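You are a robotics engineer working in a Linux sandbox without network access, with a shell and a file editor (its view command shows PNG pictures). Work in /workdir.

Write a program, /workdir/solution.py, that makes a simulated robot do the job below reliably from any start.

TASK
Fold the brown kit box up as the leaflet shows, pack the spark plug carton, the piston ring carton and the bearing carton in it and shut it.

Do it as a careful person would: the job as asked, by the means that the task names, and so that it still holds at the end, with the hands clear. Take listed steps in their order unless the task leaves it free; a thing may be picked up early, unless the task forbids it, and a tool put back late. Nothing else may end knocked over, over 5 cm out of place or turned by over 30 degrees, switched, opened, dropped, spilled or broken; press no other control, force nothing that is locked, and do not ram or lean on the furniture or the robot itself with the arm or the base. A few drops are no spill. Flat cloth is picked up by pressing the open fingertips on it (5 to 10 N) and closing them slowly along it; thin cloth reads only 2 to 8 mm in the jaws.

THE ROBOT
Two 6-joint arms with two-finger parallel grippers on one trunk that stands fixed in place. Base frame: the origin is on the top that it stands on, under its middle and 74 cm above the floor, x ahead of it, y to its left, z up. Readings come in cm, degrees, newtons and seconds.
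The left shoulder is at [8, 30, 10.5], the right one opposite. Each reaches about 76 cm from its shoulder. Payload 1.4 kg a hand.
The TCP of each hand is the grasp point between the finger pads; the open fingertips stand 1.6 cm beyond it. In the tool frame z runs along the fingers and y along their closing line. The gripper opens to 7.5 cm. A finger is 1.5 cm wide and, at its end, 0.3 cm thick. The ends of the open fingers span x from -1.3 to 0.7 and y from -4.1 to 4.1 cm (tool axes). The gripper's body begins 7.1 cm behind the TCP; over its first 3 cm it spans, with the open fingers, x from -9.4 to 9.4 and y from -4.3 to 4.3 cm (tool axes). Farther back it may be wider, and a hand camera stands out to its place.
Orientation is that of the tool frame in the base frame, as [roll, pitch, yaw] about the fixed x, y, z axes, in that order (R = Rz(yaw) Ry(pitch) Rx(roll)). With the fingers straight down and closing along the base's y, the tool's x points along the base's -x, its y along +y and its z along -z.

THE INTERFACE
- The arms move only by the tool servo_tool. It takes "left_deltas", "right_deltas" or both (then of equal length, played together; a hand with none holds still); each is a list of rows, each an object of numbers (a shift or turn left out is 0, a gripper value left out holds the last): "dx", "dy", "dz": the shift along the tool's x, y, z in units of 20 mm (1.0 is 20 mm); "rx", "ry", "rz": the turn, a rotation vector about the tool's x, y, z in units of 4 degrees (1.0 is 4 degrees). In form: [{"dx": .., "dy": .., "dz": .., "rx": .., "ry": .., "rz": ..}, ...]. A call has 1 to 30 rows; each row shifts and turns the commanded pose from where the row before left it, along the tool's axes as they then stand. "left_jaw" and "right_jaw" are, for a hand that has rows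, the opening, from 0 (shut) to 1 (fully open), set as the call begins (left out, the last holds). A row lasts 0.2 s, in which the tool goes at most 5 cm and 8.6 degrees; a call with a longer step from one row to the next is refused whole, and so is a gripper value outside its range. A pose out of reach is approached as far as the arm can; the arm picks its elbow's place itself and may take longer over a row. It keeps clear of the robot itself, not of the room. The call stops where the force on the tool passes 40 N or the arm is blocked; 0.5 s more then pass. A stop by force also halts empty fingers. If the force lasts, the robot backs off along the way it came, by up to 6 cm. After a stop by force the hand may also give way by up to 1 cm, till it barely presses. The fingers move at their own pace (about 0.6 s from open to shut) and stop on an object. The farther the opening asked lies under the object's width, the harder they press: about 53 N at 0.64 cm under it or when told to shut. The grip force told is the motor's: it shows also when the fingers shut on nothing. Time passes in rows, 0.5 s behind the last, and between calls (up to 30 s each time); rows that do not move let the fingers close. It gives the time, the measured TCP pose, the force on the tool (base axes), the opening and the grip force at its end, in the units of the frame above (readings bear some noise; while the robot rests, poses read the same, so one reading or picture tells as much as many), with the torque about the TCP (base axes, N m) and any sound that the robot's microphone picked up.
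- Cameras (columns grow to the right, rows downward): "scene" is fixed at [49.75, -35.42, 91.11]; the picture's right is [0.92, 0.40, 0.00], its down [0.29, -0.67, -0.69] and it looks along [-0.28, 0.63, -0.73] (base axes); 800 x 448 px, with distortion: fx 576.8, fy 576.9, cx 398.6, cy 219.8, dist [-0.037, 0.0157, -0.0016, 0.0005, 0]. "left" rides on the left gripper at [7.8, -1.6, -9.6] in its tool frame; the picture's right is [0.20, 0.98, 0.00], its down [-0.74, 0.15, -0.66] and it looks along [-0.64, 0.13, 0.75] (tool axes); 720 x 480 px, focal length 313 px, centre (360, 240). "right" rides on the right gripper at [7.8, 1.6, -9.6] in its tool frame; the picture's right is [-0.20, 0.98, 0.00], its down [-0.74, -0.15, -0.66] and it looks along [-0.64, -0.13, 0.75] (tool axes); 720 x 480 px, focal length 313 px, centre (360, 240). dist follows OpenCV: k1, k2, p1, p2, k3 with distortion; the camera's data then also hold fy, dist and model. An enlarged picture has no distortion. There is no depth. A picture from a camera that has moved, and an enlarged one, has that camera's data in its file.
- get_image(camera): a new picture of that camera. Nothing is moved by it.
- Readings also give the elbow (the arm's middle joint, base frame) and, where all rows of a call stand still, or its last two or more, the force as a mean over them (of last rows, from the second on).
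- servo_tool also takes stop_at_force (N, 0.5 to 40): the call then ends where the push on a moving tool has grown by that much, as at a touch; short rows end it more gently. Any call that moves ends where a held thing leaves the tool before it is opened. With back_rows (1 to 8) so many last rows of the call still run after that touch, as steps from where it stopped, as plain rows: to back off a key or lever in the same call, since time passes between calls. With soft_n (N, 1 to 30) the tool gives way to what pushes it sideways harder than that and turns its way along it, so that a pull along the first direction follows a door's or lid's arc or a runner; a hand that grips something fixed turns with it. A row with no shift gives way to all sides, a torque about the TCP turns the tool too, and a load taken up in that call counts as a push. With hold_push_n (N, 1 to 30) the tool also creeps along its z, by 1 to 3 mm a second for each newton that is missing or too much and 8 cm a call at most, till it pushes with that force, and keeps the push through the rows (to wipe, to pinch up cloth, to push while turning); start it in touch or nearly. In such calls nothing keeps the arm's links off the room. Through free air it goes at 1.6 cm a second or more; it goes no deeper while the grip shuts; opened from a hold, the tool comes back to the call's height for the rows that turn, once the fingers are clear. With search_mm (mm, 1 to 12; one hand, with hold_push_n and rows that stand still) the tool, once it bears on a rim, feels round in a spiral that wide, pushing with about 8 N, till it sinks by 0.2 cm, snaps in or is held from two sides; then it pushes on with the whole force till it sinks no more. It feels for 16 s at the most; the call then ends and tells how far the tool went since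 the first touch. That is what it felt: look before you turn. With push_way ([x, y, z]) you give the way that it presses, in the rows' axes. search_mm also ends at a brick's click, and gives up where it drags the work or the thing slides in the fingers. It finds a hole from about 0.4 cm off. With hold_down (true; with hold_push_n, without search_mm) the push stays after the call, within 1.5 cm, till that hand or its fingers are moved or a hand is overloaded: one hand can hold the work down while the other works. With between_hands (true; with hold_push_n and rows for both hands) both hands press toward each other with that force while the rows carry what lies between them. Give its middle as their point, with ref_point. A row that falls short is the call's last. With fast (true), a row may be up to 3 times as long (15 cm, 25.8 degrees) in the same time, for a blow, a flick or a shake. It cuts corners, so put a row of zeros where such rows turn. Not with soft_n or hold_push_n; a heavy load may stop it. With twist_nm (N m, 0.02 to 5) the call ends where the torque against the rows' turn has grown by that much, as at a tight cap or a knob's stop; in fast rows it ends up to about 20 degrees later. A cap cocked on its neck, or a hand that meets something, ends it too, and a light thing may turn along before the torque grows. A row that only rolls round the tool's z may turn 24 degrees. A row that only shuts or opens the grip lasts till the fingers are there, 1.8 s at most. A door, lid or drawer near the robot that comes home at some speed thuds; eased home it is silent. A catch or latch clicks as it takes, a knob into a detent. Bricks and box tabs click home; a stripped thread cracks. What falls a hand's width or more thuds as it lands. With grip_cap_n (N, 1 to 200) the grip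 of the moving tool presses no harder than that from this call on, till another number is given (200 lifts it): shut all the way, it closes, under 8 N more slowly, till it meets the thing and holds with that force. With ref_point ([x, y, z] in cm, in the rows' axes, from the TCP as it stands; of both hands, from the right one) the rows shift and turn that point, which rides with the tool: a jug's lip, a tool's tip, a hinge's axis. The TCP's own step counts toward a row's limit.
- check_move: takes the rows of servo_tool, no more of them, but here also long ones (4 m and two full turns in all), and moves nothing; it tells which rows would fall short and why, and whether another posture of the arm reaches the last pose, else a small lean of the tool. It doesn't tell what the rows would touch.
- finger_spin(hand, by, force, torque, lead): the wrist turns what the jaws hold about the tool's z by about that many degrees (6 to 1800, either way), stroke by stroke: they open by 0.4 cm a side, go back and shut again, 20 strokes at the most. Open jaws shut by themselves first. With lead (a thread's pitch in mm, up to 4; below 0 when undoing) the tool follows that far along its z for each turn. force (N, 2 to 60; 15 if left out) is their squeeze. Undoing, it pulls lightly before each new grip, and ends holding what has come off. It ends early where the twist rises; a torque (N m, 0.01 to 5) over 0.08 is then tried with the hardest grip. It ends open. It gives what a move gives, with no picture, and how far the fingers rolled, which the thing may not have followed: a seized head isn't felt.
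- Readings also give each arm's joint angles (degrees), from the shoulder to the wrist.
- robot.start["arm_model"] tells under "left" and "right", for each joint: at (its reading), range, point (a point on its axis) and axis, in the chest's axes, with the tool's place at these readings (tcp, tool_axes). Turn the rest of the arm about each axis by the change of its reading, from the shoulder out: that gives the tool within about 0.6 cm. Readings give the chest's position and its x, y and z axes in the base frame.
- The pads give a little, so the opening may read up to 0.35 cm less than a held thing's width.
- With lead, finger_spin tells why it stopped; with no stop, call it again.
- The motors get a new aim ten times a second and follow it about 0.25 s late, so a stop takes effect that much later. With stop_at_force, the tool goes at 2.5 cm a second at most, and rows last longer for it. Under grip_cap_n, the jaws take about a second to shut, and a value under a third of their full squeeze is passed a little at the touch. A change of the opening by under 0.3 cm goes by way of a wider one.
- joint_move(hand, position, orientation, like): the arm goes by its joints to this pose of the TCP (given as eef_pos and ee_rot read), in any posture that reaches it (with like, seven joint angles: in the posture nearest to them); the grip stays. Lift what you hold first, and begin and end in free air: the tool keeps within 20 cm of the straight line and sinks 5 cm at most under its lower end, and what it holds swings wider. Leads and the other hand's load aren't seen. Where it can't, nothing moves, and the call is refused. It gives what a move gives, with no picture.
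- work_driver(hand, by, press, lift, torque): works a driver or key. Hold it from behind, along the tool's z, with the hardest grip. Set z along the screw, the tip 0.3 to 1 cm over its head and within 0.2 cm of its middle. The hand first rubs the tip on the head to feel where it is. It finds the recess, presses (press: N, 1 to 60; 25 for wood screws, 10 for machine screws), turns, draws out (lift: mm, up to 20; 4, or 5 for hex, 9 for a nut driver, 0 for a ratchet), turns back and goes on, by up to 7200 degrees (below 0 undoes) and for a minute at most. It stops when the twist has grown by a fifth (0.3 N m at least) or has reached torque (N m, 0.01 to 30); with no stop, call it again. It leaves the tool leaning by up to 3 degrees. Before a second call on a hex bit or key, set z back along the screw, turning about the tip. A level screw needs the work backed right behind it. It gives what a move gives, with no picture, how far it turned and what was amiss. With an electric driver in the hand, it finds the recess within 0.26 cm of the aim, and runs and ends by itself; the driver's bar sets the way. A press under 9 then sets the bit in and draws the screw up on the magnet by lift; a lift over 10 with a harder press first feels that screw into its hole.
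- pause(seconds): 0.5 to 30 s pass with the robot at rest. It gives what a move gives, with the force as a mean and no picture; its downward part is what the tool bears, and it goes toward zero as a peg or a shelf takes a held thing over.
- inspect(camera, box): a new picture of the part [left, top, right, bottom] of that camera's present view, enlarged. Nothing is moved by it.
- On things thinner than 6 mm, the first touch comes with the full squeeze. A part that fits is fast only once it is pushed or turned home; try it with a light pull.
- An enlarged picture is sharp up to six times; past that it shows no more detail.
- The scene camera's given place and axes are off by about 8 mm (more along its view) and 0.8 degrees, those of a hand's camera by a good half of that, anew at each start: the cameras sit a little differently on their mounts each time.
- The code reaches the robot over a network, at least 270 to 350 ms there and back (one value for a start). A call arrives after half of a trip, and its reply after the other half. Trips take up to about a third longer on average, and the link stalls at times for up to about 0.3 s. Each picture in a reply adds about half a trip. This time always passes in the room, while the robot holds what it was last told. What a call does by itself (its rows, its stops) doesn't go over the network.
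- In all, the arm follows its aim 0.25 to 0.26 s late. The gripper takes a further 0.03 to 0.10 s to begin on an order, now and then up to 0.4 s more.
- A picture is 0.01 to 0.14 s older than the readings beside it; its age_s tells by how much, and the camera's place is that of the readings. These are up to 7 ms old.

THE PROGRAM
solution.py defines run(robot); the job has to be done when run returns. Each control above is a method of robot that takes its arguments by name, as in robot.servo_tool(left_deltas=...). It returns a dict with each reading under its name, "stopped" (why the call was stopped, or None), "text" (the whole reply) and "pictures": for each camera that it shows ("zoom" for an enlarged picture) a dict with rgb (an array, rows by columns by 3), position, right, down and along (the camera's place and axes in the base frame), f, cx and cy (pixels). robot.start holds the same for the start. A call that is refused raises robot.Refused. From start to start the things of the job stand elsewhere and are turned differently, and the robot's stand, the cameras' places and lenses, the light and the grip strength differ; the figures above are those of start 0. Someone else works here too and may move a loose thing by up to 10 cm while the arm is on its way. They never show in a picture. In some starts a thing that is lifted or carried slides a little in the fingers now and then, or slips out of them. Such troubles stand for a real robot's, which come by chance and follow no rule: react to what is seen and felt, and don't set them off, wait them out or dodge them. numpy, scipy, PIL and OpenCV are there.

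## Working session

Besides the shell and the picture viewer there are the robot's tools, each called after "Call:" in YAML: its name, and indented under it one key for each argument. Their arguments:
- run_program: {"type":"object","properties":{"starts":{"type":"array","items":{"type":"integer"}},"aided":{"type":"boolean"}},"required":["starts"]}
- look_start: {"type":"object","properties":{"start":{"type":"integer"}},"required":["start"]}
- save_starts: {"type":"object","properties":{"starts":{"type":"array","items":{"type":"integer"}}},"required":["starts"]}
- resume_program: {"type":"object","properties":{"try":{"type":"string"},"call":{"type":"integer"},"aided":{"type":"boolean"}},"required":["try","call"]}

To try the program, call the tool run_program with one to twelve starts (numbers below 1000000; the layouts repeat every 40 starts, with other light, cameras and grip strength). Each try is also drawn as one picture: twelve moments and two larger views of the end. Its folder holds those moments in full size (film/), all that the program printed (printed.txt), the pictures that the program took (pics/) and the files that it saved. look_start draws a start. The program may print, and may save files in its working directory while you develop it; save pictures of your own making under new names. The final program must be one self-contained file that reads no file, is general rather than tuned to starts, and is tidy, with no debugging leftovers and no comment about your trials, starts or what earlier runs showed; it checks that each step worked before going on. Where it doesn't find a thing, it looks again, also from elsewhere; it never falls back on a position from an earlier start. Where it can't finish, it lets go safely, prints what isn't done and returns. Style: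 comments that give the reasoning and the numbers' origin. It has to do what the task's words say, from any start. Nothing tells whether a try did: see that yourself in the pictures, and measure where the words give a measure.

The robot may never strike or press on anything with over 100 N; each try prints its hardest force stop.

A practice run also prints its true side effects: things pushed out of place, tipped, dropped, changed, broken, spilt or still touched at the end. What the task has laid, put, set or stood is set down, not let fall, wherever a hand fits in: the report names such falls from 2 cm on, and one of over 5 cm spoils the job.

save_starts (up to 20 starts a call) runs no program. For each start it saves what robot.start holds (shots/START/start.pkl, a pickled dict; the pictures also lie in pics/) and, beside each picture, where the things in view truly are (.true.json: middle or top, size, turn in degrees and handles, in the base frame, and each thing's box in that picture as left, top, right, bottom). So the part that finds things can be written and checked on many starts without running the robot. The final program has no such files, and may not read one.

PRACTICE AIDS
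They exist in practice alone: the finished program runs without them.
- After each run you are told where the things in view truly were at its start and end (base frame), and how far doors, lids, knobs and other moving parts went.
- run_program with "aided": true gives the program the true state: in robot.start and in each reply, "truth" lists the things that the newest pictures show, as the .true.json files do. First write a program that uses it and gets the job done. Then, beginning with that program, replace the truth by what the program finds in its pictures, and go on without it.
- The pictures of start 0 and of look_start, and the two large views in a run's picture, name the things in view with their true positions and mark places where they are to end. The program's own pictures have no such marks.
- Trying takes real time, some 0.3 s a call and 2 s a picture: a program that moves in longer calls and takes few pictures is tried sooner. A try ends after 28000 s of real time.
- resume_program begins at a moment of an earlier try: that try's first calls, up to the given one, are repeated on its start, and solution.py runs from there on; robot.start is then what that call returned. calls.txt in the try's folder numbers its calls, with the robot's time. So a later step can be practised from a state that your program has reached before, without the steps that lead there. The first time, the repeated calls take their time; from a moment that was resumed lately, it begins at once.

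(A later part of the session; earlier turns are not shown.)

View /workdir/v/a.png

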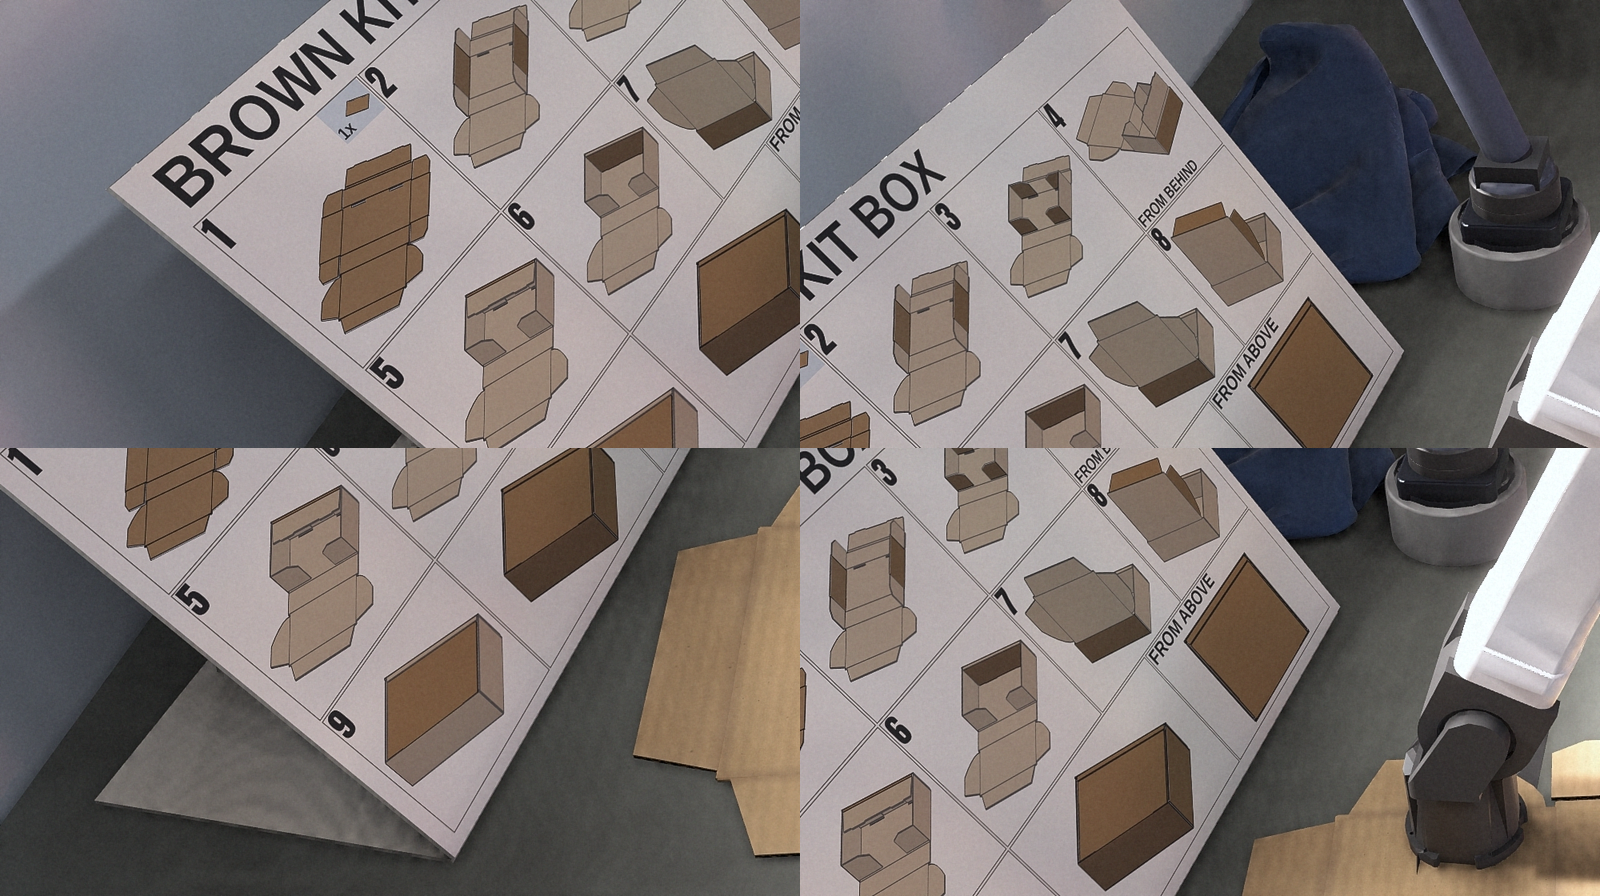

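View /workdir/v/b.png

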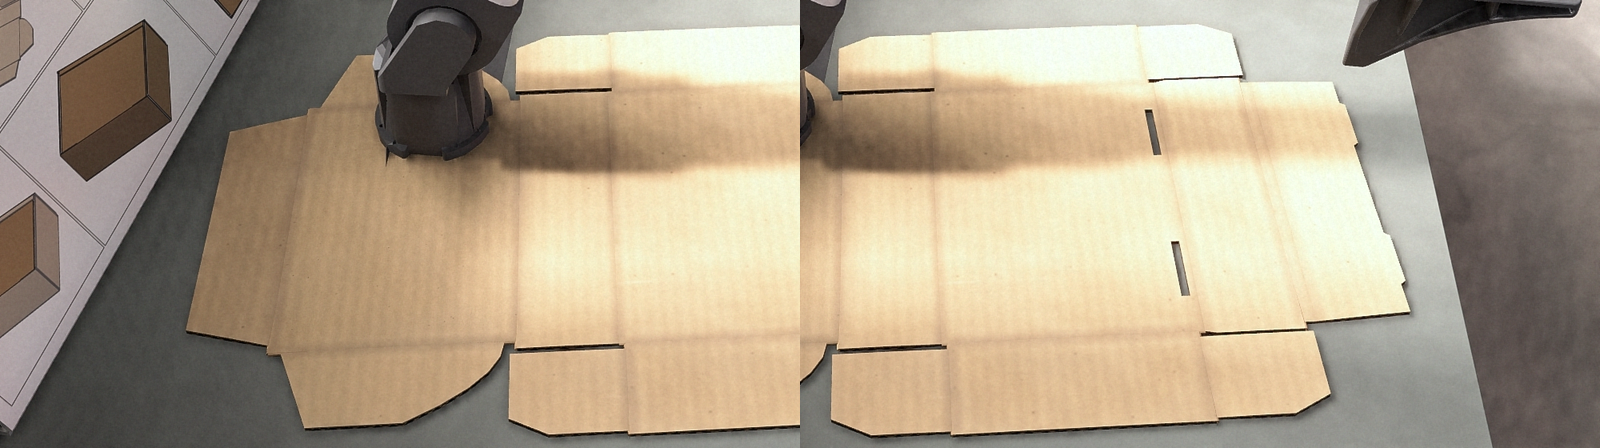

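```bash
cd /workdir && python3 -c "
import json,numpy as np,collections
acc=collections.defaultdict(list)
for s in range(40):
  t=json.load(open(f'shots/{s}/pics/000_scene.true.json'))['things']
  d={x['name']:x for x in t}
  b=d['brown kit box']; c=np.array(b['centre']); a=np.radians(b['yaw'])
  R=np.array([[np.cos(a),np.sin(a),0],[-np.sin(a),np.cos(a),0],[0,0,1]])
  for cam in ['left','right']:
    for x in json.load(open(f'shots/{s}/pics/000_{cam}.true.json'))['things']: d[x['name']]=x
  row=[]
  for k,x in d.items():
    if 'pivot' in x:
      acc[k].append(np.r_[R@(x['centre']-c),R@(x['pivot']-c),R@x['axis'],R@(x.get('handles',[c])[0]-c),x['shut_open']])
  g=lambda k,f:(R@(d['brown kit box '+k][f]-c)).round(1)[:2].tolist() if 'brown kit box '+k in d else None
  print(s,d['brown kit box inside']['size'] if 'brown kit box inside' in d else None,g('front wall','pivot'),g('wall top','pivot'),g('inner wall','pivot'),g('inner wall','centre'),g('left side','centre'),g('lid','pivot'),g('lid flap','pivot'),g('lid flap','centre'),g('left lid wing','centre'))
np.set_printoptions(precision=2,suppress=True,linewidth=200)
for k,v in acc.items(): print(k,len(v),'\n ',np.mean(v,0),'\n ',np.std(v,0))
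"; python3 -c "
import pkgutil;print([m.name for m in pkgutil.iter_modules() if 'site-packages' in str(m.module_finder)])"; which gcc g++ cc
```

```text
0 [15.6, 10.1] [-0.1, -6.9] [-0.1, -12.2] [-0.0, -12.9] [-0.0, -15.5] [-11.8, 0.0] None None None None
1 [15.6, 10.1] [0.1, -6.9] [0.1, -12.1] [0.1, -12.9] [0.1, -15.4] [-11.8, -0.0] None None None [-10.8, 18.9]
2 [15.6, 10.1] [-0.0, -6.9] [0.0, -12.2] [-0.0, -13.0] [-0.0, -15.5] [-11.9, -0.0] None None None None
3 [15.6, 10.1] [0.0, -6.9] [-0.0, -12.2] [-0.1, -13.0] [-0.0, -15.6] [-11.8, -0.0] [0.0, 12.1] None None [-10.7, 18.9]
4 [15.6, 10.1] [0.1, -6.9] [0.1, -12.2] [0.0, -12.9] [0.1, -15.4] [-11.8, 0.0] None None None None
5 [15.6, 10.1] None None None None None [-0.0, 12.2] [-0.1, 25.0] [-0.1, 27.3] [-10.8, 18.8]
6 [15.6, 10.1] [-0.1, -6.9] [-0.0, -12.3] [-0.0, -12.9] [-0.1, -15.5] [-11.9, -0.0] [-0.0, 12.2] None None None
7 [15.6, 10.1] None None None None [-11.8, 0.1] [0.0, 12.2] [0.1, 25.1] [0.1, 27.3] [-10.7, 19.0]
8 [15.6, 10.1] None None None None [-11.8, -0.0] [0.0, 12.2] [0.1, 24.9] [0.0, 27.2] [-10.7, 18.9]
9 [15.6, 10.1] [0.0, -6.8] [0.1, -12.2] [0.0, -12.8] [0.1, -15.5] [-11.8, -0.0] None None None None
10 [15.6, 10.1] None None None None [-11.8, 0.0] [0.1, 12.2] [0.2, 25.0] [0.1, 27.2] [-10.5, 19.0]
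11 [15.6, 10.1] [0.1, -6.8] [0.0, -12.1] [-0.0, -12.9] [0.0, -15.4] [-11.8, -0.1] [-0.1, 12.3] None None [-10.8, 18.9]
12 [15.6, 10.1] [0.0, -6.8] [0.0, -12.2] [-0.0, -12.8] [0.0, -15.4] [-11.8, 0.1] None None None [-10.5, 19.0]
13 [15.6, 10.1] [-0.0, -6.9] [-0.0, -12.2] [-0.1, -12.9] [-0.0, -15.5] [-11.8, 0.0] [0.0, 12.2] None None [-10.6, 19.0]
14 [15.6, 10.1] [-0.1, -7.0] [-0.0, -12.3] [-0.0, -12.9] [-0.1, -15.6] None None None None None
15 [15.6, 10.1] [-0.0, -6.9] [-0.1, -12.2] [-0.0, -12.8] [-0.0, -15.5] [-11.8, 0.1] [0.0, 12.2] None None [-10.5, 19.0]
16 [15.6, 10.1] [-0.0, -6.9] [0.0, -12.1] [0.1, -12.9] [0.1, -15.5] [-11.9, -0.1] None None None None
17 [15.6, 10.1] None [-0.1, -12.2] [-0.1, -12.8] [-0.1, -15.4] [-11.8, 0.1] [0.1, 12.2] [0.1, 25.1] [0.2, 27.2] [-10.6, 19.0]
18 [15.6, 10.1] [-0.0, -6.9] [-0.1, -12.3] [-0.1, -12.9] [-0.1, -15.5] [-11.9, 0.1] None None None [-10.5, 19.0]
19 None [0.1, -6.9] [0.0, -12.2] [0.1, -12.8] [0.1, -15.5] [-11.8, -0.1] [-0.0, 12.3] [-0.1, 25.0] [-0.1, 27.3] [-10.7, 18.9]
20 [15.6, 10.1] [0.0, -6.9] [0.1, -12.2] [0.1, -12.9] [0.1, -15.5] [-11.8, -0.0] [0.0, 12.2] [-0.1, 25.0] [-0.1, 27.2] [-10.7, 18.9]
21 [15.6, 10.1] None None None None [-11.9, 0.0] [-0.1, 12.2] [-0.1, 25.0] [-0.1, 27.2] [-10.7, 19.0]
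22 [15.6, 10.1] None None None None [-11.8, -0.1] [-0.1, 12.2] [-0.2, 25.0] [-0.2, 27.2] [-10.8, 18.9]
23 [15.6, 10.1] [0.0, -6.9] [0.1, -12.2] [0.1, -12.9] [0.1, -15.5] [-11.8, -0.1] None None None [-10.7, 18.9]
24 [15.6, 10.1] None None None None [-11.8, -0.1] [-0.0, 12.1] [-0.2, 25.0] [-0.2, 27.2] [-10.8, 18.8]
25 [15.6, 10.1] [-0.0, -6.9] [-0.0, -12.3] [0.0, -12.9] [-0.0, -15.5] [-11.9, -0.0] None None None None
26 [15.6, 10.1] [-0.0, -6.8] [0.0, -12.1] [0.1, -12.9] [0.0, -15.4] [-11.8, 0.0] [0.0, 12.3] [0.0, 25.1] [-0.0, 27.2] [-10.7, 18.9]
27 [15.6, 10.1] [0.0, -6.9] [-0.0, -12.2] [-0.0, -12.8] [-0.0, -15.5] [-11.8, 0.1] None None None None
28 [15.6, 10.1] [-0.0, -6.9] [0.0, -12.1] [0.1, -12.9] [0.1, -15.5] [-11.7, 0.0] [0.1, 12.2] None None [-10.7, 19.0]
29 None [-0.0, -6.9] [-0.0, -12.2] [-0.1, -12.8] [-0.1, -15.4] [-11.8, 0.1] None None None [-10.6, 19.0]
30 [15.6, 10.1] [-0.0, -6.9] [-0.1, -12.3] [-0.1, -12.9] [-0.1, -15.6] [-11.8, 0.1] None None None None
31 [15.6, 10.1] [-0.0, -6.9] [-0.0, -12.2] [-0.0, -12.9] [0.0, -15.5] [-11.8, -0.1] None None None None
32 [15.6, 10.1] [-0.1, -6.9] [-0.2, -12.3] [-0.1, -12.9] [-0.2, -15.5] [-11.9, 0.1] [0.1, 12.2] None None [-10.5, 19.0]
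33 [15.6, 10.1] None None None None [-11.8, 0.1] [0.0, 12.2] [0.1, 25.0] [0.1, 27.3] [-10.6, 19.0]
34 [15.6, 10.1] [-0.0, -6.9] [-0.0, -12.1] None None [-11.8, 0.0] [-0.0, 12.3] [-0.0, 25.1] [-0.0, 27.3] [-10.7, 19.0]
35 [15.6, 10.1] None None None None [-11.7, 0.2] [0.1, 12.2] [0.3, 25.1] [0.2, 27.3] [-10.6, 19.0]
36 [15.6, 10.1] [-0.1, -6.9] [-0.1, -12.2] [-0.0, -12.9] [-0.1, -15.6] [-11.8, 0.0] None None None [-10.7, 18.9]
37 [15.6, 10.1] [0.0, -6.9] [-0.0, -12.2] [-0.0, -12.9] [0.0, -15.5] [-11.8, -0.1] [0.0, 12.2] None None [-10.7, 18.9]
38 [15.6, 10.1] [0.0, -6.9] [0.0, -12.3] [-0.0, -12.9] [-0.1, -15.5] [-11.7, 0.0] None None None [-10.6, 18.9]
39 [15.6, 10.1] [0.1, -6.9] [-0.0, -12.2] [0.0, -12.8] [0.0, -15.5] [-11.8, -0.0] [0.0, 12.2] None None [-10.7, 18.9]
brown kit box inner wall 30 
  [ -0.   -15.49   0.    -0.01 -12.88   0.    -1.    -0.     0.    -0.01 -17.31   0.    90.     0.  ] 
  [0.08 0.05 0.   0.06 0.04 0.   0.   0.   0.   0.09 0.04 0.   0.   0.  ]
brown kit box wall top 31 
  [ -0.01 -12.56   0.    -0.01 -12.21   0.    -1.    -0.     0.     0.     0.     0.    90.     0.  ] 
  [0.07 0.04 0.   0.07 0.05 0.   0.   0.   0.   0.   0.   0.   0.   0.  ]
brown kit box front wall 30 
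  [ 0.   -9.58  0.   -0.   -6.9   0.   -1.   -0.    0.    0.    0.    0.   90.    0.  ] 
  [0.06 0.04 0.   0.05 0.03 0.   0.   0.   0.   0.   0.   0.   0.   0.  ]
brown kit box left front ear 33 
  [-11.81  -9.51   0.   -11.87  -6.56   0.    -1.     0.     0.   -10.75 -11.76   0.    90.     0.  ] 
  [0.06 0.06 0.   0.05 0.06 0.   0.   0.   0.   0.07 0.05 0.   0.   0.  ]
brown kit box right front ear 19 
  [ 11.79  -9.5    0.    11.86  -6.57   0.    -1.    -0.     0.    11.37 -11.76   0.    90.     0.  ] 
  [0.06 0.06 0.   0.05 0.07 0.   0.   0.   0.   0.07 0.05 0.   0.   0.  ]
brown kit box left side 38 
  [-11.82   0.01   0.    -9.16   0.01   0.     0.     1.     0.     0.     0.     0.    90.     0.  ] 
  [0.04 0.06 0.   0.05 0.05 0.   0.   0.   0.   0.   0.   0.   0.   0.  ]
brown kit box right side 23 
  [11.81  0.01  0.    9.15  0.01  0.   -0.   -1.    0.    0.    0.    0.   90.    0.  ] 
  [0.05 0.08 0.   0.04 0.06 0.   0.   0.   0.   0.   0.   0.   0.   0.  ]
brown kit box back wall 37 
  [ 0.01  9.58  0.    0.01  6.91  0.    1.   -0.    0.    0.    0.    0.   90.    0.  ] 
  [0.06 0.05 0.   0.04 0.04 0.   0.   0.01 0.   0.   0.   0.   0.   0.  ]
brown kit box left back ear 38 
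  [-11.8    9.51   0.   -11.88   6.59   0.     1.    -0.     0.   -10.76  11.78   0.    90.     0.  ] 
  [0.06 0.06 0.   0.05 0.06 0.   0.   0.01 0.   0.06 0.06 0.   0.   0.  ]
brown kit box right back ear 21 
  [11.79  9.5   0.   11.85  6.57  0.    1.    0.    0.   11.35 11.78  0.   90.    0.  ] 
  [0.05 0.07 0.   0.05 0.07 0.   0.   0.01 0.   0.06 0.07 0.   0.   0.  ]
brown kit box left lid wing 29 
  [-10.67  18.95   0.    -8.68  18.64   0.    -0.     1.     0.   -12.39  20.22   0.    90.     0.  ] 
  [0.08 0.05 0.   0.09 0.05 0.   0.01 0.   0.   0.1  0.06 0.   0.   0.  ]
brown kit box right lid wing 15 
  [10.66 18.95  0.    8.69 18.64  0.    0.   -1.    0.   12.4  20.21  0.   90.    0.  ] 
  [0.07 0.06 0.   0.09 0.06 0.   0.01 0.   0.   0.1  0.07 0.   0.   0.  ]
brown kit box lid 23 
  [ 0.02 18.64  0.    0.01 12.22  0.    1.    0.    0.    0.    0.    0.   90.    0.  ] 
  [0.08 0.03 0.   0.06 0.04 0.   0.   0.01 0.   0.   0.   0.   0.   0.  ]
brown kit box lid flap 14 
  [-0.   27.24  0.   -0.   25.02  0.    1.    0.    0.    0.   28.73  0.   90.    0.  ] 
  [0.13 0.03 0.   0.14 0.04 0.   0.   0.01 0.   0.14 0.04 0.   0.   0.  ]
['OpenGL', 'PIL', 'absl', 'etils', 'fsspec', 'glfw', 'importlib_resources', 'mujoco', 'numpy', 'scipy', 'typing_extensions', 'zipp']which: no gcc in (/usr/local/sbin:/usr/local/bin:/usr/sbin:/usr/bin:/sbin:/bin)
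which: no g++ in (/usr/local/sbin:/usr/local/bin:/usr/sbin:/usr/bin:/sbin:/bin)
which: no cc in (/usr/local/sbin:/usr/local/bin:/usr/sbin:/usr/bin:/sbin:/bin)
```

View /workdir/runs/003_start4/film.png

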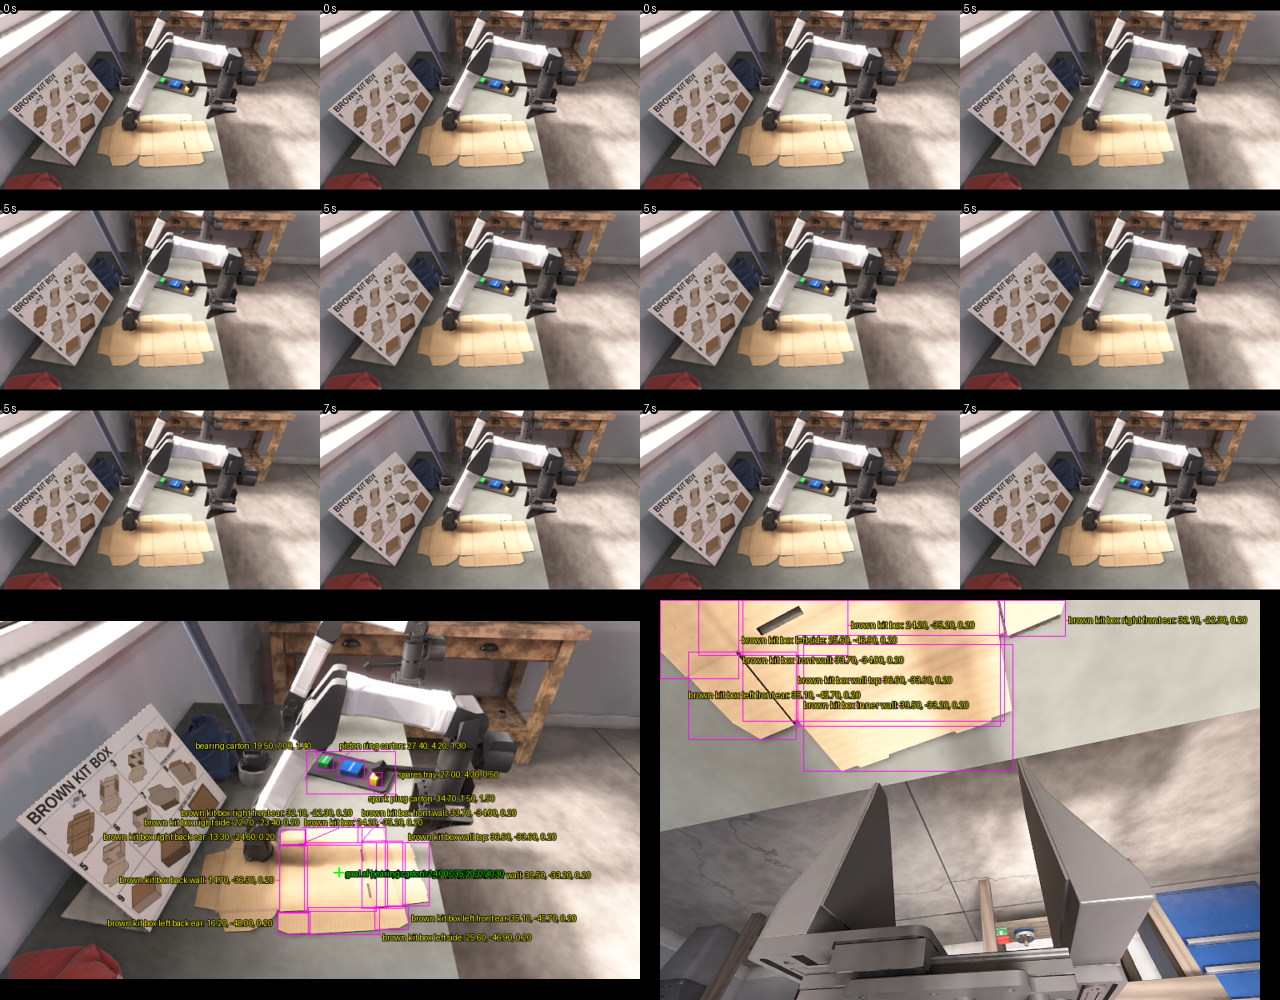

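```bash
cd /workdir && cat > rect0.py <<'E'
import numpy as np, cv2
cam=dict(position=np.array([ 22.92, -92.63,  66.44]),right=np.array([0.9981, 0.0617, 0.]),down=np.array([ 0.0383, -0.6191, -0.7844]),along=np.array([-0.0484,  0.7829, -0.6203]))
f,cx,cy=1259.1,422.5,-41.1
im=cv2.imread('runs/003_start4/z6.png')
S=28
Y,X=np.meshgrid(np.arange(-21,32,1/S),np.arange(-17,17,1/S))
a=np.radians(97)
P=np.stack([24.2+X*np.cos(a)-Y*np.sin(a),-35.2+X*np.sin(a)+Y*np.cos(a),0*X+.3],-1)-cam['position']
u=P@cam['right']/(P@cam['along'])*f+cx; v=P@cam['down']/(P@cam['along'])*f+cy
o=cv2.remap(im,u.astype('f4'),v.astype('f4'),cv2.INTER_CUBIC)
cv2.imwrite('v/a.png',o)
E
python3 rect0.py
cat > solution.py <<'E'
import time
def run(robot):
    def show(r,tag):
        print(tag,{k:v for k,v in r.items() if k not in('text','pictures','truth') and not k.startswith('chest')},list(r['pictures']),len(r.get('truth',[])),time.time()%1000)
    show(robot.start,'start')
    r=robot.servo_tool(left_deltas=[{}]); show(r,'zero'); print(r['text'])
    for i in range(2):
        r=robot.servo_tool(left_deltas=[{}]); show(r,'zero')
    r=robot.servo_tool(left_deltas=[{'dz':-1}]*3); show(r,'up6')
    r=robot.servo_tool(left_deltas=[{'dz':1}]*3); show(r,'down6')
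    for i in range(5):
        r=robot.servo_tool(left_deltas=[{'dy':-.1}]); show(r,'y-.2')
    for i in range(5):
        r=robot.servo_tool(left_deltas=[{'dy':.1}]); show(r,'y+.2')
    r=robot.check_move(left_deltas=[{'dy':-10},{'dy':-20}]); print(r['text'])
    r=robot.get_image(camera='left'); show(r,'img'); print(r['text'])
    r=robot.pause(seconds=1); show(r,'pause')
    r=robot.joint_move(hand='left',position=[30,10,15],orientation=[180,0,150]); show(r,'jm');print(r['text'])
E
```

```text
(no output)
```

Call:
run_program:
  starts: [17]
  aided: true

```text
start 17: the program ran to its end; ended at 21 s after 19 calls; force stops 0; side effects: none; picture: runs/004_start17/film.png
truly, at the start (base frame, cm): brown kit box middle [21.4, -2.4, 0.2], turned -163.0 degrees; spark plug carton middle [35.0, 26.3, 1.5], turned -134.0 degrees; brown kit box inside top [21.5, -2.6, 0.3], turned -163.0 degrees; piston ring carton middle [29.4, 31.7, 1.3], turned -134.0 degrees; bearing carton middle [23.3, 37.6, 1.4], turned -134.0 degrees; spares tray middle [29.1, 32.0, 0.5], turned -134.0 degrees; brown kit box lid flap middle [29.2, -28.5, 0.2], turned to 0.0 degrees (shut 90.0, open 0.0); brown kit box left lid wing middle [37.1, -17.5, 0.2], turned to 0.0 degrees (shut 90.0, open 0.0); brown kit box lid middle [26.8, -20.3, 0.2], turned to 0.0 degrees (shut 90.0, open 0.0); brown kit box left front ear middle [30.0, 10.1, 0.2], turned to -0.0 degrees (shut 90.0, open 0.0); brown kit box left back ear middle [35.4, -8.1, 0.2], turned to 0.0 degrees (shut 90.0, open 0.0); brown kit box back wall middle [24.2, -11.6, 0.2], turned to -0.0 degrees (shut 90.0, open 0.0); brown kit box right lid wing middle [16.6, -23.6, 0.2], turned to 0.0 degrees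 (shut 90.0, open 0.0); brown kit box inner wall middle [17.0, 12.4, 0.2], turned to 0.0 degrees (shut 90.0, open 0.0); brown kit box left side middle [32.7, 1.0, 0.2], turned to -0.0 degrees (shut 90.0, open 0.0); brown kit box wall top middle [17.8, 9.6, 0.2], turned to -0.0 degrees (shut 90.0, open 0.0)
truly, at the end (base frame, cm): brown kit box middle [21.4, -2.4, 0.2], turned -163.0 degrees; spark plug carton middle [35.0, 26.3, 1.5], turned -134.0 degrees; piston ring carton middle [29.4, 31.7, 1.3], turned -134.0 degrees; bearing carton middle [23.3, 37.6, 1.4], turned -134.0 degrees; brown kit box left front ear middle [30.0, 10.1, 0.2], turned to -0.0 degrees (shut 90.0, open 0.0); brown kit box lid flap middle [29.2, -28.5, 0.2], turned to 0.0 degrees (shut 90.0, open 0.0); brown kit box left side middle [32.7, 1.0, 0.2], turned to -0.0 degrees (shut 90.0, open 0.0); brown kit box left lid wing middle [37.1, -17.5, 0.2], turned to 0.0 degrees (shut 90.0, open 0.0); brown kit box front wall middle [18.7, 6.8, 0.2], turned to -0.0 degrees (shut 90.0, open 0.0); brown kit box wall top middle [17.8, 9.6, 0.2], turned to -0.0 degrees (shut 90.0, open 0.0); brown kit box inner wall middle [17.0, 12.4, 0.2], turned to 0.0 degrees (shut 90.0, open 0.0); brown kit box lid middle [26.8, -20.3, 0.2], turned to 0.0 degrees (shut 90.0, open 0.0); brown kit box left back ear middle [35.4, -8.1, 0.2], turned to 0.0 degrees (shut 90.0, open 0.0); spares tray middle [29.1, 32.0, 0.5], turned -134.0 degrees; brown kit box back wall middle [24.2, -11.6, 0.2], turned to -0.0 degrees (shut 90.0, open 0.0); brown kit box right front ear middle [7.4, 3.3, 0.2], turned to -0.0 degrees (shut 90.0, open 0.0)
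truly, parts that move: brown kit box lid flap turns from 90 (shut) to 0 (open) degrees: 0 at the start, 0 to 0 on the way, 0 at the end; brown kit box left lid wing turns from 90 (shut) to 0 (open) degrees: 0 at the start, 0 to 0 on the way, 0 at the end; brown kit box lid turns from 90 (shut) to 0 (open) degrees: 0 at the start, 0 to 0 on the way, 0 at the end; brown kit box left front ear turns from 90 (shut) to 0 (open) degrees: -0 at the start, -0 to -0 on the way, -0 at the end; brown kit box left back ear turns from 90 (shut) to 0 (open) degrees: 0 at the start, 0 to 0 on the way, 0 at the end; brown kit box back wall turns from 90 (shut) to 0 (open) degrees: -0 at the start, -0 to -0 on the way, -0 at the end; brown kit box right lid wing turns from 90 (shut) to 0 (open) degrees: 0 at the start, 0 to 0 on the way, 0 at the end; brown kit box inner wall turns from 90 (shut) to 0 (open) degrees: 0 at the start, 0 to 0 on the way, 0 at the end
.2, 0.0, 73.6, 82.0, 89.6, 0.6], 'right_elbow': [19.59, -29.89, 34.22], "left joints allow a turn about the tool's z of": [120.0, -120.0]} [] 16 601.5044379234314
left hand would fall short: row 2 (row 2: joint 4 at its end (1 is at the shoulder); short by 33.6 cm and 0.0 degrees; no clear posture reaches the last pose from here)
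img {'stopped': None, 'taken': ''} ['left'] 16 603.299681186676
taken
pause {'stopped': None, 'clock': 19.4, 'left_eef_pos': [39.61, 29.45, 8.86], 'left_ee_rot': [-179.7, -1.1, -179.8], 'left_contact_force': [2.0, 0.1, 0.5], 'left_mean force': [1.3, -0.27, 0.34], 'left_ft_torque': [-0.02, 0.02, 0.0], 'left_opening': 7.49, 'left_grasp_force': 0.2, 'left_joint angles': [0.7, 25.4, 0.0, 81.9, 73.8, 89.7, 0.9], 'left_elbow': [19.29, 29.82, 34.4], 'right_eef_pos': [39.69, -29.57, 12.06], 'right_ee_rot': [179.6, -1.7, 179.9], 'right_contact_force': [-1.0, -0.3, 0.3], 'right_mean force': [-0.05, 0.21, -0.35], 'right_ft_torque': [-0.01, 0.01, 0.04], 'right_opening': 7.49, 'right_grasp_force': 0.0, 'right_joint angles': [0.5, 26.2, 0.0, 73.6, 82.0, 89.6, 0.6], 'right_elbow': [19.59, -29.89, 34.22]} [] 16 605.4333503246307
jm {'stopped': None, 'clock': 20.8, 'left_eef_pos': [30.03, 9.94, 14.43], 'left_ee_rot': [-179.8, -0.7, 149.8], 'left_contact_force': [1.6, -1.2, -0.2], 'left_ft_torque': [0.0, 0.03, -0.02], 'left_opening': 7.49, 'left_grasp_force': 0.0, 'left_joint angles': [38.5, 19.7, 0.0, 77.1, 83.9, 89.7, 8.3], 'left_elbow': [14.5, 23.2, 35.4], 'right_eef_pos': [39.69, -29.58, 12.06], 'right_ee_rot': [179.6, -1.7, 179.9], 'right_contact_force': [0.2, 0.2, -0.1], 'right_ft_torque': [0.0, -0.03, 0.03], 'right_opening': 7.49, 'right_grasp_force': 0.1, 'right_joint angles': [0.4, 26.2, 0.0, 73.6, 82.0, 89.6, 0.6], 'right_elbow': [19.59, -29.89, 34.22]} [] 16 606.6848516464233
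clock: 20.8
left_eef_pos: [30.03, 9.94, 14.43]
left_ee_rot: [-179.8, -0.7, 149.8]
left_contact_force: [1.6, -1.2, -0.2]
left_ft_torque: [0.0, 0.03, -0.02]
left_opening: 7.49
left_grasp_force: 0.0
left_joint angles: [38.5, 19.7, 0.0, 77.1, 83.9, 89.7, 8.3]
left_elbow: [14.5, 23.2, 35.4]
right_eef_pos: [39.69, -29.58, 12.06]
right_ee_rot: [179.6, -1.7, 179.9]
right_contact_force: [0.2, 0.2, -0.1]
right_ft_torque: [0.0, -0.03, 0.03]
right_opening: 7.49
right_grasp_force: 0.1
right_joint angles: [0.4, 26.2, 0.0, 73.6, 82.0, 89.6, 0.6]
right_elbow: [19.59, -29.89, 34.22]
chest position: [-0.01, 0.01, 10.49]
chest axes: [[1.0, 0.0, 0.0], [0.0, 1.0, 0.0], [0.0, 0.0, 1.0]]
```

View /workdir/v/a.png

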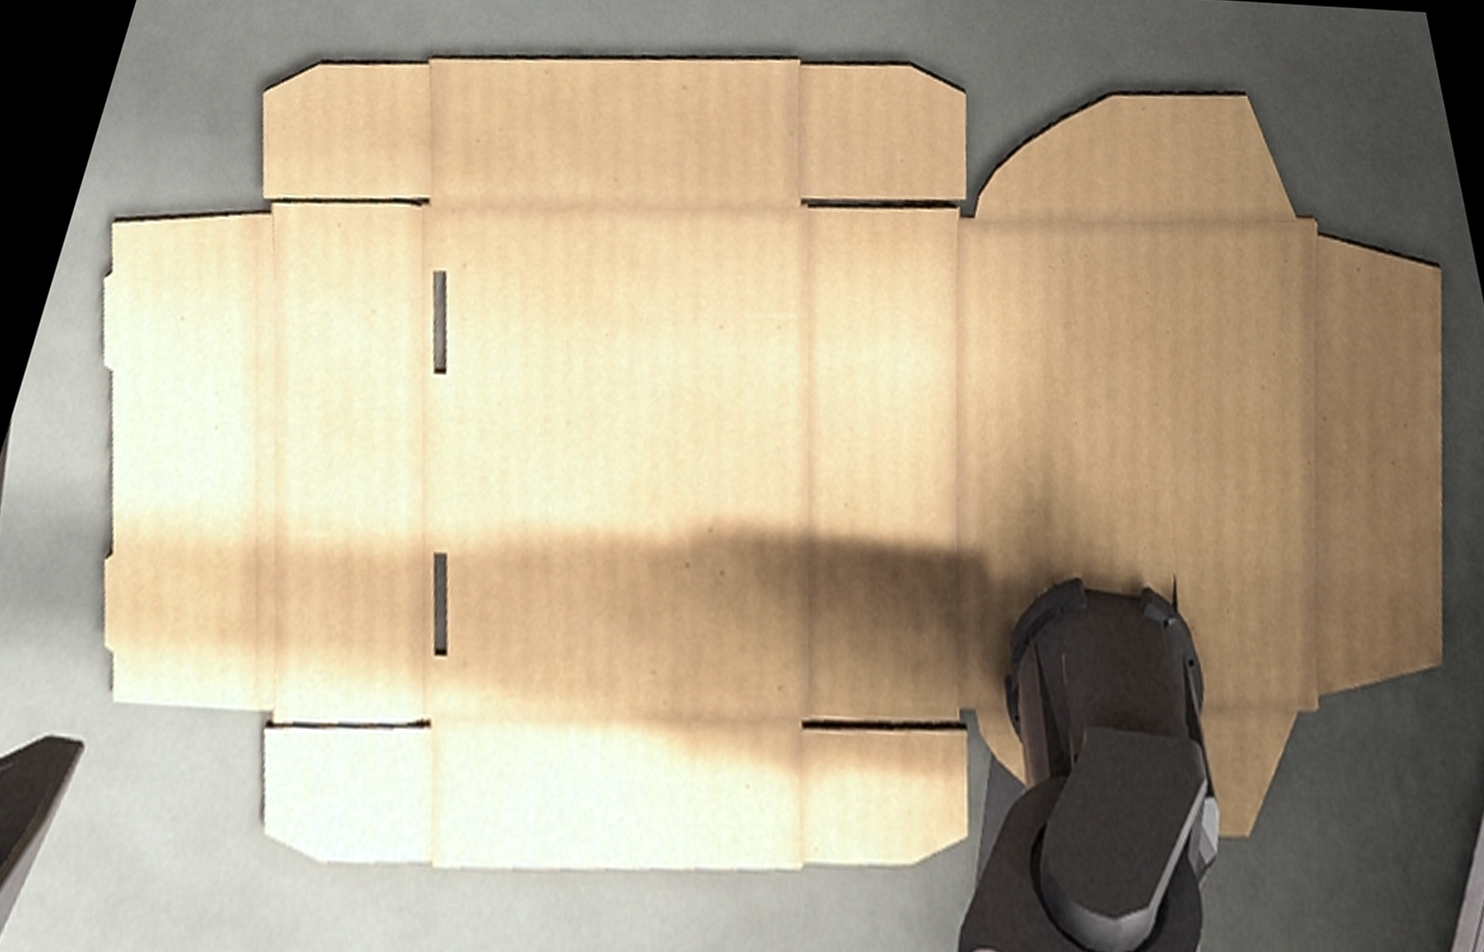

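```bash
cd /workdir && python3 - <<'E'
import re
for l in open('runs/004_start17/printed.txt'):
    m=re.match(r"(\S+) (\{.*\}) (\[.*\]) (\d+) (\S+)",l)
    if m:
        d=eval(m[2]); print(m[1],d.get('clock'),d.get('left_eef_pos'),d.get('left_ee_rot'),d.get('left_contact_force'),d.get('right_eef_pos'),m[3],m[5][:6])
E
sed -n 3,22p runs/004_start17/printed.txt | cut -c1-150 | tail -5; ls runs/004_start17/pics
```

```text
start 0.0 [39.72, 29.62, 11.55] [-179.7, -0.9, -179.9] [0.4, 0.1, 0.3] [39.69, -29.6, 12.06] ['scene', 'right', 'left'] 585.46
zero 0.9 [39.72, 29.6, 11.55] [-179.7, -0.8, -179.9] [-0.1, -0.3, 0.2] [39.69, -29.57, 12.06] [] 586.42
zero 2.1 [39.72, 29.6, 11.55] [-179.7, -0.8, -179.9] [0.4, -0.6, 0.3] [39.69, -29.57, 12.06] [] 587.52
zero 3.4 [39.72, 29.6, 11.55] [-179.7, -0.8, -179.9] [-0.4, -0.2, 0.6] [39.69, -29.57, 12.06] [] 588.43
up6 4.6 [39.56, 29.64, 15.17] [-179.7, -0.4, -179.9] [-3.2, -0.7, -2.0] [39.69, -29.57, 12.06] [] 589.54
down6 6.1 [39.68, 29.62, 8.87] [-179.7, -1.0, -179.9] [3.3, -0.3, 0.5] [39.69, -29.57, 12.06] [] 590.65
y-.2 7.1 [39.64, 29.52, 8.87] [-179.7, -1.1, -180.0] [1.7, -0.1, 0.2] [39.69, -29.57, 12.06] [] 592.39
y-.2 8.1 [39.65, 29.37, 8.86] [-179.7, -1.1, -180.0] [1.8, 0.0, 0.4] [39.69, -29.57, 12.06] [] 593.67
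y-.2 9.2 [39.62, 29.24, 8.86] [-179.7, -1.1, -180.0] [1.3, 0.7, 0.3] [39.69, -29.57, 12.06] [] 594.83
y-.2 10.2 [39.61, 29.01, 8.85] [-179.7, -1.1, -180.0] [1.2, 0.4, 0.9] [39.69, -29.57, 12.06] [] 595.65
y-.2 11.3 [39.6, 28.74, 8.87] [-179.7, -1.1, 179.9] [1.6, 0.6, -0.2] [39.69, -29.57, 12.06] [] 596.60
y+.2 12.4 [39.62, 28.82, 8.87] [-179.7, -1.1, -180.0] [0.9, 0.5, 0.5] [39.69, -29.57, 12.06] [] 597.88
y+.2 13.5 [39.62, 28.91, 8.87] [-179.7, -1.1, -179.9] [1.5, 0.2, 0.8] [39.69, -29.57, 12.06] [] 598.89
y+.2 14.6 [39.61, 29.09, 8.87] [-179.7, -1.1, -179.9] [0.9, -0.2, 0.6] [39.69, -29.57, 12.06] [] 599.84
y+.2 15.6 [39.62, 29.22, 8.86] [-179.7, -1.1, -179.8] [2.0, -0.4, 0.4] [39.69, -29.57, 12.06] [] 600.79
y+.2 16.6 [39.62, 29.45, 8.86] [-179.7, -1.1, -179.8] [1.5, -0.6, 0.0] [39.69, -29.57, 12.06] [] 601.50
img None None None None None ['left'] 603.29
pause 19.4 [39.61, 29.45, 8.86] [-179.7, -1.1, -179.8] [2.0, 0.1, 0.5] [39.69, -29.57, 12.06] [] 605.43
jm 20.8 [30.03, 9.94, 14.43] [-179.8, -0.7, 149.8] [1.6, -1.2, -0.2] [39.69, -29.58, 12.06] [] 606.68
right_opening: 7.49
right_grasp_force: 0.0
right_joint angles: [0.5, 26.2, 0.0, 73.6, 82.0, 89.6, 0.6]
right_elbow: [19.59, -29.89, 34.22]
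left joints allow a turn about the tool's z of: [120.0, -120.0]
000_left.json
000_left.png
000_right.json
000_right.png
000_scene.json
000_scene.png
020_left.json
020_left.png
```

```bash
cd /workdir
cat > lib0.py <<'E'
import numpy as np, pickle, cv2
from scipy.spatial.transform import Rotation as Rot
from PIL import Image
np.set_printoptions(precision=2,suppress=True,linewidth=200)
A=lambda *a:np.array(a,float)
def rot(axis,deg):
    axis=np.asarray(axis,float); return Rot.from_rotvec(axis/np.linalg.norm(axis)*np.radians(deg)).as_matrix()
X,Y,Z=np.eye(3)
DOWN=np.diag([-1.,1,-1])
def pose(R,p):
    T=np.eye(4);T[:3,:3]=R;T[:3,3]=p;return T
def ang(Ra,Rb): return np.degrees(np.linalg.norm(Rot.from_matrix(Ra.T@Rb).as_rotvec()))
def between(Ta,Tb,s):
    return pose(Ta[:3,:3]@Rot.from_rotvec(s*Rot.from_matrix(Ta[:3,:3].T@Tb[:3,:3]).as_rotvec()).as_matrix(),Ta[:3,3]*(1-s)+Tb[:3,3]*s)
H=('left','right')
class Bot:
    def __init__(s,robot):
        s.r=robot; s.log=[]; s.last=robot.start; s.truth={}; s.n=0
        s.cmd={h:s.read(h) for h in H}; s.note(robot.start,'start')
    def read(s,h): return pose(Rot.from_euler('xyz',s.last[h+'_ee_rot'],degrees=True).as_matrix(),s.last[h+'_eef_pos'])
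    def note(s,r,tag):
        if 'left_eef_pos' in r: s.last=r
        s.now={t['name'].replace('brown kit box ',''):t for t in r.get('truth',[])}
        s.truth.update(s.now)
        s.log.append(dict(tag=tag,n=s.n,cmd={h:s.cmd[h].copy() for h in H},read={k:v for k,v in s.last.items() if k not in('pictures','truth','text')},truth=s.now,pics=r['pictures'],text=r['text'])); s.n+=1
    def save(s): pickle.dump(s.log,open('log.pkl','wb'))
    def jm(s,h,T,**k):
        r=s.r.joint_move(hand=h,position=T[:3,3].tolist(),orientation=Rot.from_matrix(T[:3,:3]).as_euler('xyz',degrees=True).tolist(),**k)
        s.cmd[h]=T.copy(); s.note(r,'jm')
    def pic(s,c):
        r=s.r.get_image(camera=c); s.note(r,'pic'); return r['pictures'][c]
    def zoom(s,P,rad,name=None):
        c=s.r.start['pictures'].get('scene') or getattr(s,'sc',None)
        if c is None: c=s.sc=s.pic('scene')
        d=np.asarray(P)-c['position']; z=d@c['along']
        u=d@c['right']/z*c['f']+c['cx']; v=d@c['down']/z*c['f']+c['cy']; k=rad/z*c['f']
        r=s.r.inspect(camera='scene',box=[int(max(0,u-k)),int(max(0,v-k)),int(min(800,u+k)),int(min(448,v+k))]); s.note(r,'zoom')
        if name: Image.fromarray(r['pictures']['zoom']['rgb']).save(name+'.png')
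        return r['pictures']['zoom']
    def go(s,step=3.,turn=8.,still=0,tag='',**k):
        ways={h:k.pop(h) for h in H if h in k}
        ways={h:[w] if np.ndim(w)==2 else list(w) for h,w in ways.items()}
        for h in H:
            if h+'_jaw' in k and h not in ways: ways[h]=[s.cmd[h]]
        m=max(map(len,ways.values()))
        ways={h:[s.cmd[h]]+w+[w[-1]]*(m-len(w)) for h,w in ways.items()}
        path={h:[] for h in ways}
        for i in range(m):
            n=max(1,*[int(np.ceil(max(np.linalg.norm(w[i+1][:3,3]-w[i][:3,3])/step,ang(w[i][:3,:3],w[i+1][:3,:3])/turn))) for w in ways.values()])
            for h,w in ways.items(): path[h]+=[between(w[i],w[i+1],(j+1)/n) for j in range(n)]
        for h in path: path[h]+=[path[h][-1]]*still
        N=len(next(iter(path.values())))
        for a in range(0,N,30):
            args=dict(k)
            for h in path:
                rows=[];T=s.cmd[h]
                for U in path[h][a:a+30]:
                    D=np.linalg.inv(T)@U;T=U
                    rows.append(dict(zip(('dx','dy','dz','rx','ry','rz'),map(float,np.r_[D[:3,3]/2,np.degrees(Rot.from_matrix(D[:3,:3]).as_rotvec())/4]))))
                args[h+'_deltas']=rows;s.cmd[h]=T
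            r=s.r.servo_tool(**args); s.note(r,tag)
            extra=[l for l in r['text'].split('\n') if not l.startswith(('clock','left_','right_','chest','left joints','right joints'))]
            if extra: print('  !',s.n-1,extra)
            if r['stopped']:
                print('  STOP',r['stopped'])
                for h in path: s.cmd[h]=pose(s.cmd[h][:3,:3] if ang(s.cmd[h][:3,:3],s.read(h)[:3,:3])<4 else s.read(h)[:3,:3],s.read(h)[:3,3])
                break
        if tag: s.say(tag,list(path))
        return r
    def say(s,tag,hs=H):
        b=s.now.get('brown kit box',{})
        print(s.n-1,tag,*[f"{h[0]} c{s.cmd[h][:3,3]} r{s.read(h)[:3,3]} F{s.last[h+'_contact_force']} o{s.last[h+'_opening']}" for h in hs],'|',b.get('centre'),b.get('yaw'),b.get('tilt'),{k:t['now'] for k,t in s.now.items() if abs(t.get('now',0))>.5})
    def box(s):
        b=s.truth['brown kit box']; return pose(rot(Z,b['yaw']),[*b['centre'][:2],0])
def tip(R,p): return pose(R,np.asarray(p,float)-1.6*R[:,2])
def run(robot):
    b=Bot(robot)
    try: exp(b)
    finally: b.save()
E
cat > e1.py <<'E'
def exp(b):
    # finger shape
    c=b.r.start['pictures']['scene']
    P=A(35,-45,25)
    v=(P-c['position']);v/=np.linalg.norm(v)
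    z=np.cross(Z,v);z/=np.linalg.norm(z)
    if z[0]<0:z=-z
    for i,x in enumerate([np.cross(v,z),-v,-np.cross(v,z)]):
        R=np.c_[x,np.cross(z,x),z]
        try:
            b.jm('right',pose(R,P))
        except Exception as e:
            print(i,e);continue
        for j in (1,0):
            b.go(right_jaw=j,still=3,tag='jaw')
            b.zoom(P-4*z-2*x,8,f'f{i}{j}')
    b.go(right_jaw=1)
    b.jm('right',pose(DOWN,[35,-30,12]))
E
cat lib0.py e1.py > solution.py
```

```text
(no output)
```

Call:
run_program:
  starts: [4]
  aided: true

```text
start 4: the program ran to its end; ended at 11 s after 9 calls; force stops 0; side effects: none; picture: runs/005_start4/film.png
truly, at the start (base frame, cm): brown kit box middle [24.2, -35.2, 0.2], turned 97.0 degrees; spark plug carton middle [34.7, 1.5, 1.5], turned -110.0 degrees; brown kit box inside top [24.0, -35.2, 0.3], turned 97.0 degrees; piston ring carton middle [27.4, 4.2, 1.3], turned -110.0 degrees; bearing carton middle [19.5, 7.0, 1.4], turned -110.0 degrees; brown kit box inner wall middle [39.5, -33.2, 0.2], turned to -0.0 degrees (shut 90.0, open 0.0); brown kit box wall top middle [36.6, -33.6, 0.2], turned to -0.0 degrees (shut 90.0, open 0.0); brown kit box front wall middle [33.7, -34.0, 0.2], turned to -0.0 degrees (shut 90.0, open 0.0); brown kit box right front ear middle [32.1, -22.3, 0.2], turned to -0.0 degrees (shut 90.0, open 0.0); brown kit box left front ear middle [35.1, -45.7, 0.2], turned to -0.0 degrees (shut 90.0, open 0.0); brown kit box right side middle [22.7, -23.4, 0.2], turned to -0.0 degrees (shut 90.0, open 0.0); brown kit box left side middle [25.6, -46.9, 0.2], turned to -0.0 degrees (shut 90.0, open 0.0); brown kit box back wall middle [14.7, -36.3, 0.2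], turned to -0.0 degrees (shut 90.0, open 0.0); brown kit box right back ear middle [13.3, -24.6, 0.2], turned to 0.0 degrees (shut 90.0, open 0.0); spares tray middle [27.0, 4.3, 0.5], turned -110.0 degrees; brown kit box left back ear middle [16.2, -48.0, 0.2], turned to 0.0 degrees (shut 90.0, open 0.0)
truly, at the end (base frame, cm): brown kit box middle [24.2, -35.2, 0.2], turned 97.0 degrees; spark plug carton middle [34.7, 1.5, 1.5], turned -110.0 degrees; brown kit box inside top [24.0, -35.2, 0.3], turned 97.0 degrees; piston ring carton middle [27.4, 4.2, 1.3], turned -110.0 degrees; bearing carton middle [19.5, 7.0, 1.4], turned -110.0 degrees; brown kit box wall top middle [36.6, -33.6, 0.2], turned to -0.0 degrees (shut 90.0, open 0.0); brown kit box front wall middle [33.7, -34.0, 0.2], turned to -0.0 degrees (shut 90.0, open 0.0); brown kit box inner wall middle [39.5, -33.2, 0.2], turned to -0.0 degrees (shut 90.0, open 0.0); brown kit box right front ear middle [32.1, -22.3, 0.2], turned to -0.0 degrees (shut 90.0, open 0.0); brown kit box right side middle [22.7, -23.4, 0.2], turned to -0.0 degrees (shut 90.0, open 0.0); brown kit box left front ear middle [35.1, -45.7, 0.2], turned to -0.0 degrees (shut 90.0, open 0.0); brown kit box left side middle [25.6, -46.9, 0.2], turned to -0.0 degrees (shut 90.0, open 0.0); brown kit box back wall middle [14.7, -36.3, 0.2], turned to -0.0 degrees (shut 90.0, open 0.0); brown kit box right back ear middle [13.3, -24.6, 0.2], turned to 0.0 degrees (shut 90.0, open 0.0); brown kit box left back ear middle [16.2, -48.0, 0.2], turned to 0.0 degrees (shut 90.0, open 0.0); spares tray middle [27.0, 4.3, 0.5], turned -110.0 degrees
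truly, parts that move: brown kit box inner wall turns from 90 (shut) to 0 (open) degrees: -0 at the start, -0 to -0 on the way, -0 at the end; brown kit box wall top turns from 90 (shut) to 0 (open) degrees: -0 at the start, -0 to -0 on the way, -0 at the end; brown kit box front wall turns from 90 (shut) to 0 (open) degrees: -0 at the start, -0 to -0 on the way, -0 at the end; brown kit box right front ear turns from 90 (shut) to 0 (open) degrees: -0 at the start, -0 to -0 on the way, -0 at the end; brown kit box left front ear turns from 90 (shut) to 0 (open) degrees: -0 at the start, -0 to -0 on the way, -0 at the end; brown kit box right side turns from 90 (shut) to 0 (open) degrees: -0 at the start, -0 to -0 on the way, -0 at the end; brown kit box left side turns from 90 (shut) to 0 (open) degrees: -0 at the start, -0 to -0 on the way, -0 at the end; brown kit box back wall turns from 90 (shut) to 0 (open) degrees: -0 at the start, -0 to -0 on the way, -0 at the end
2 jaw r c[ 35. -45.  25.] r[ 35.08 -45.09  25.04] F[2.3, -0.4, 1.4] o7.5 | [24.2, -35.2, 0.2] 97.0 0 {}
4 jaw r c[ 35. -45.  25.] r[ 35.05 -44.96  24.94] F[0.2, -0.1, -0.2] o0.0 | [24.2, -35.2, 0.2] 97.0 0 {}
1 it found no way there; nothing moved
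2 it found no way there; nothing moved
```

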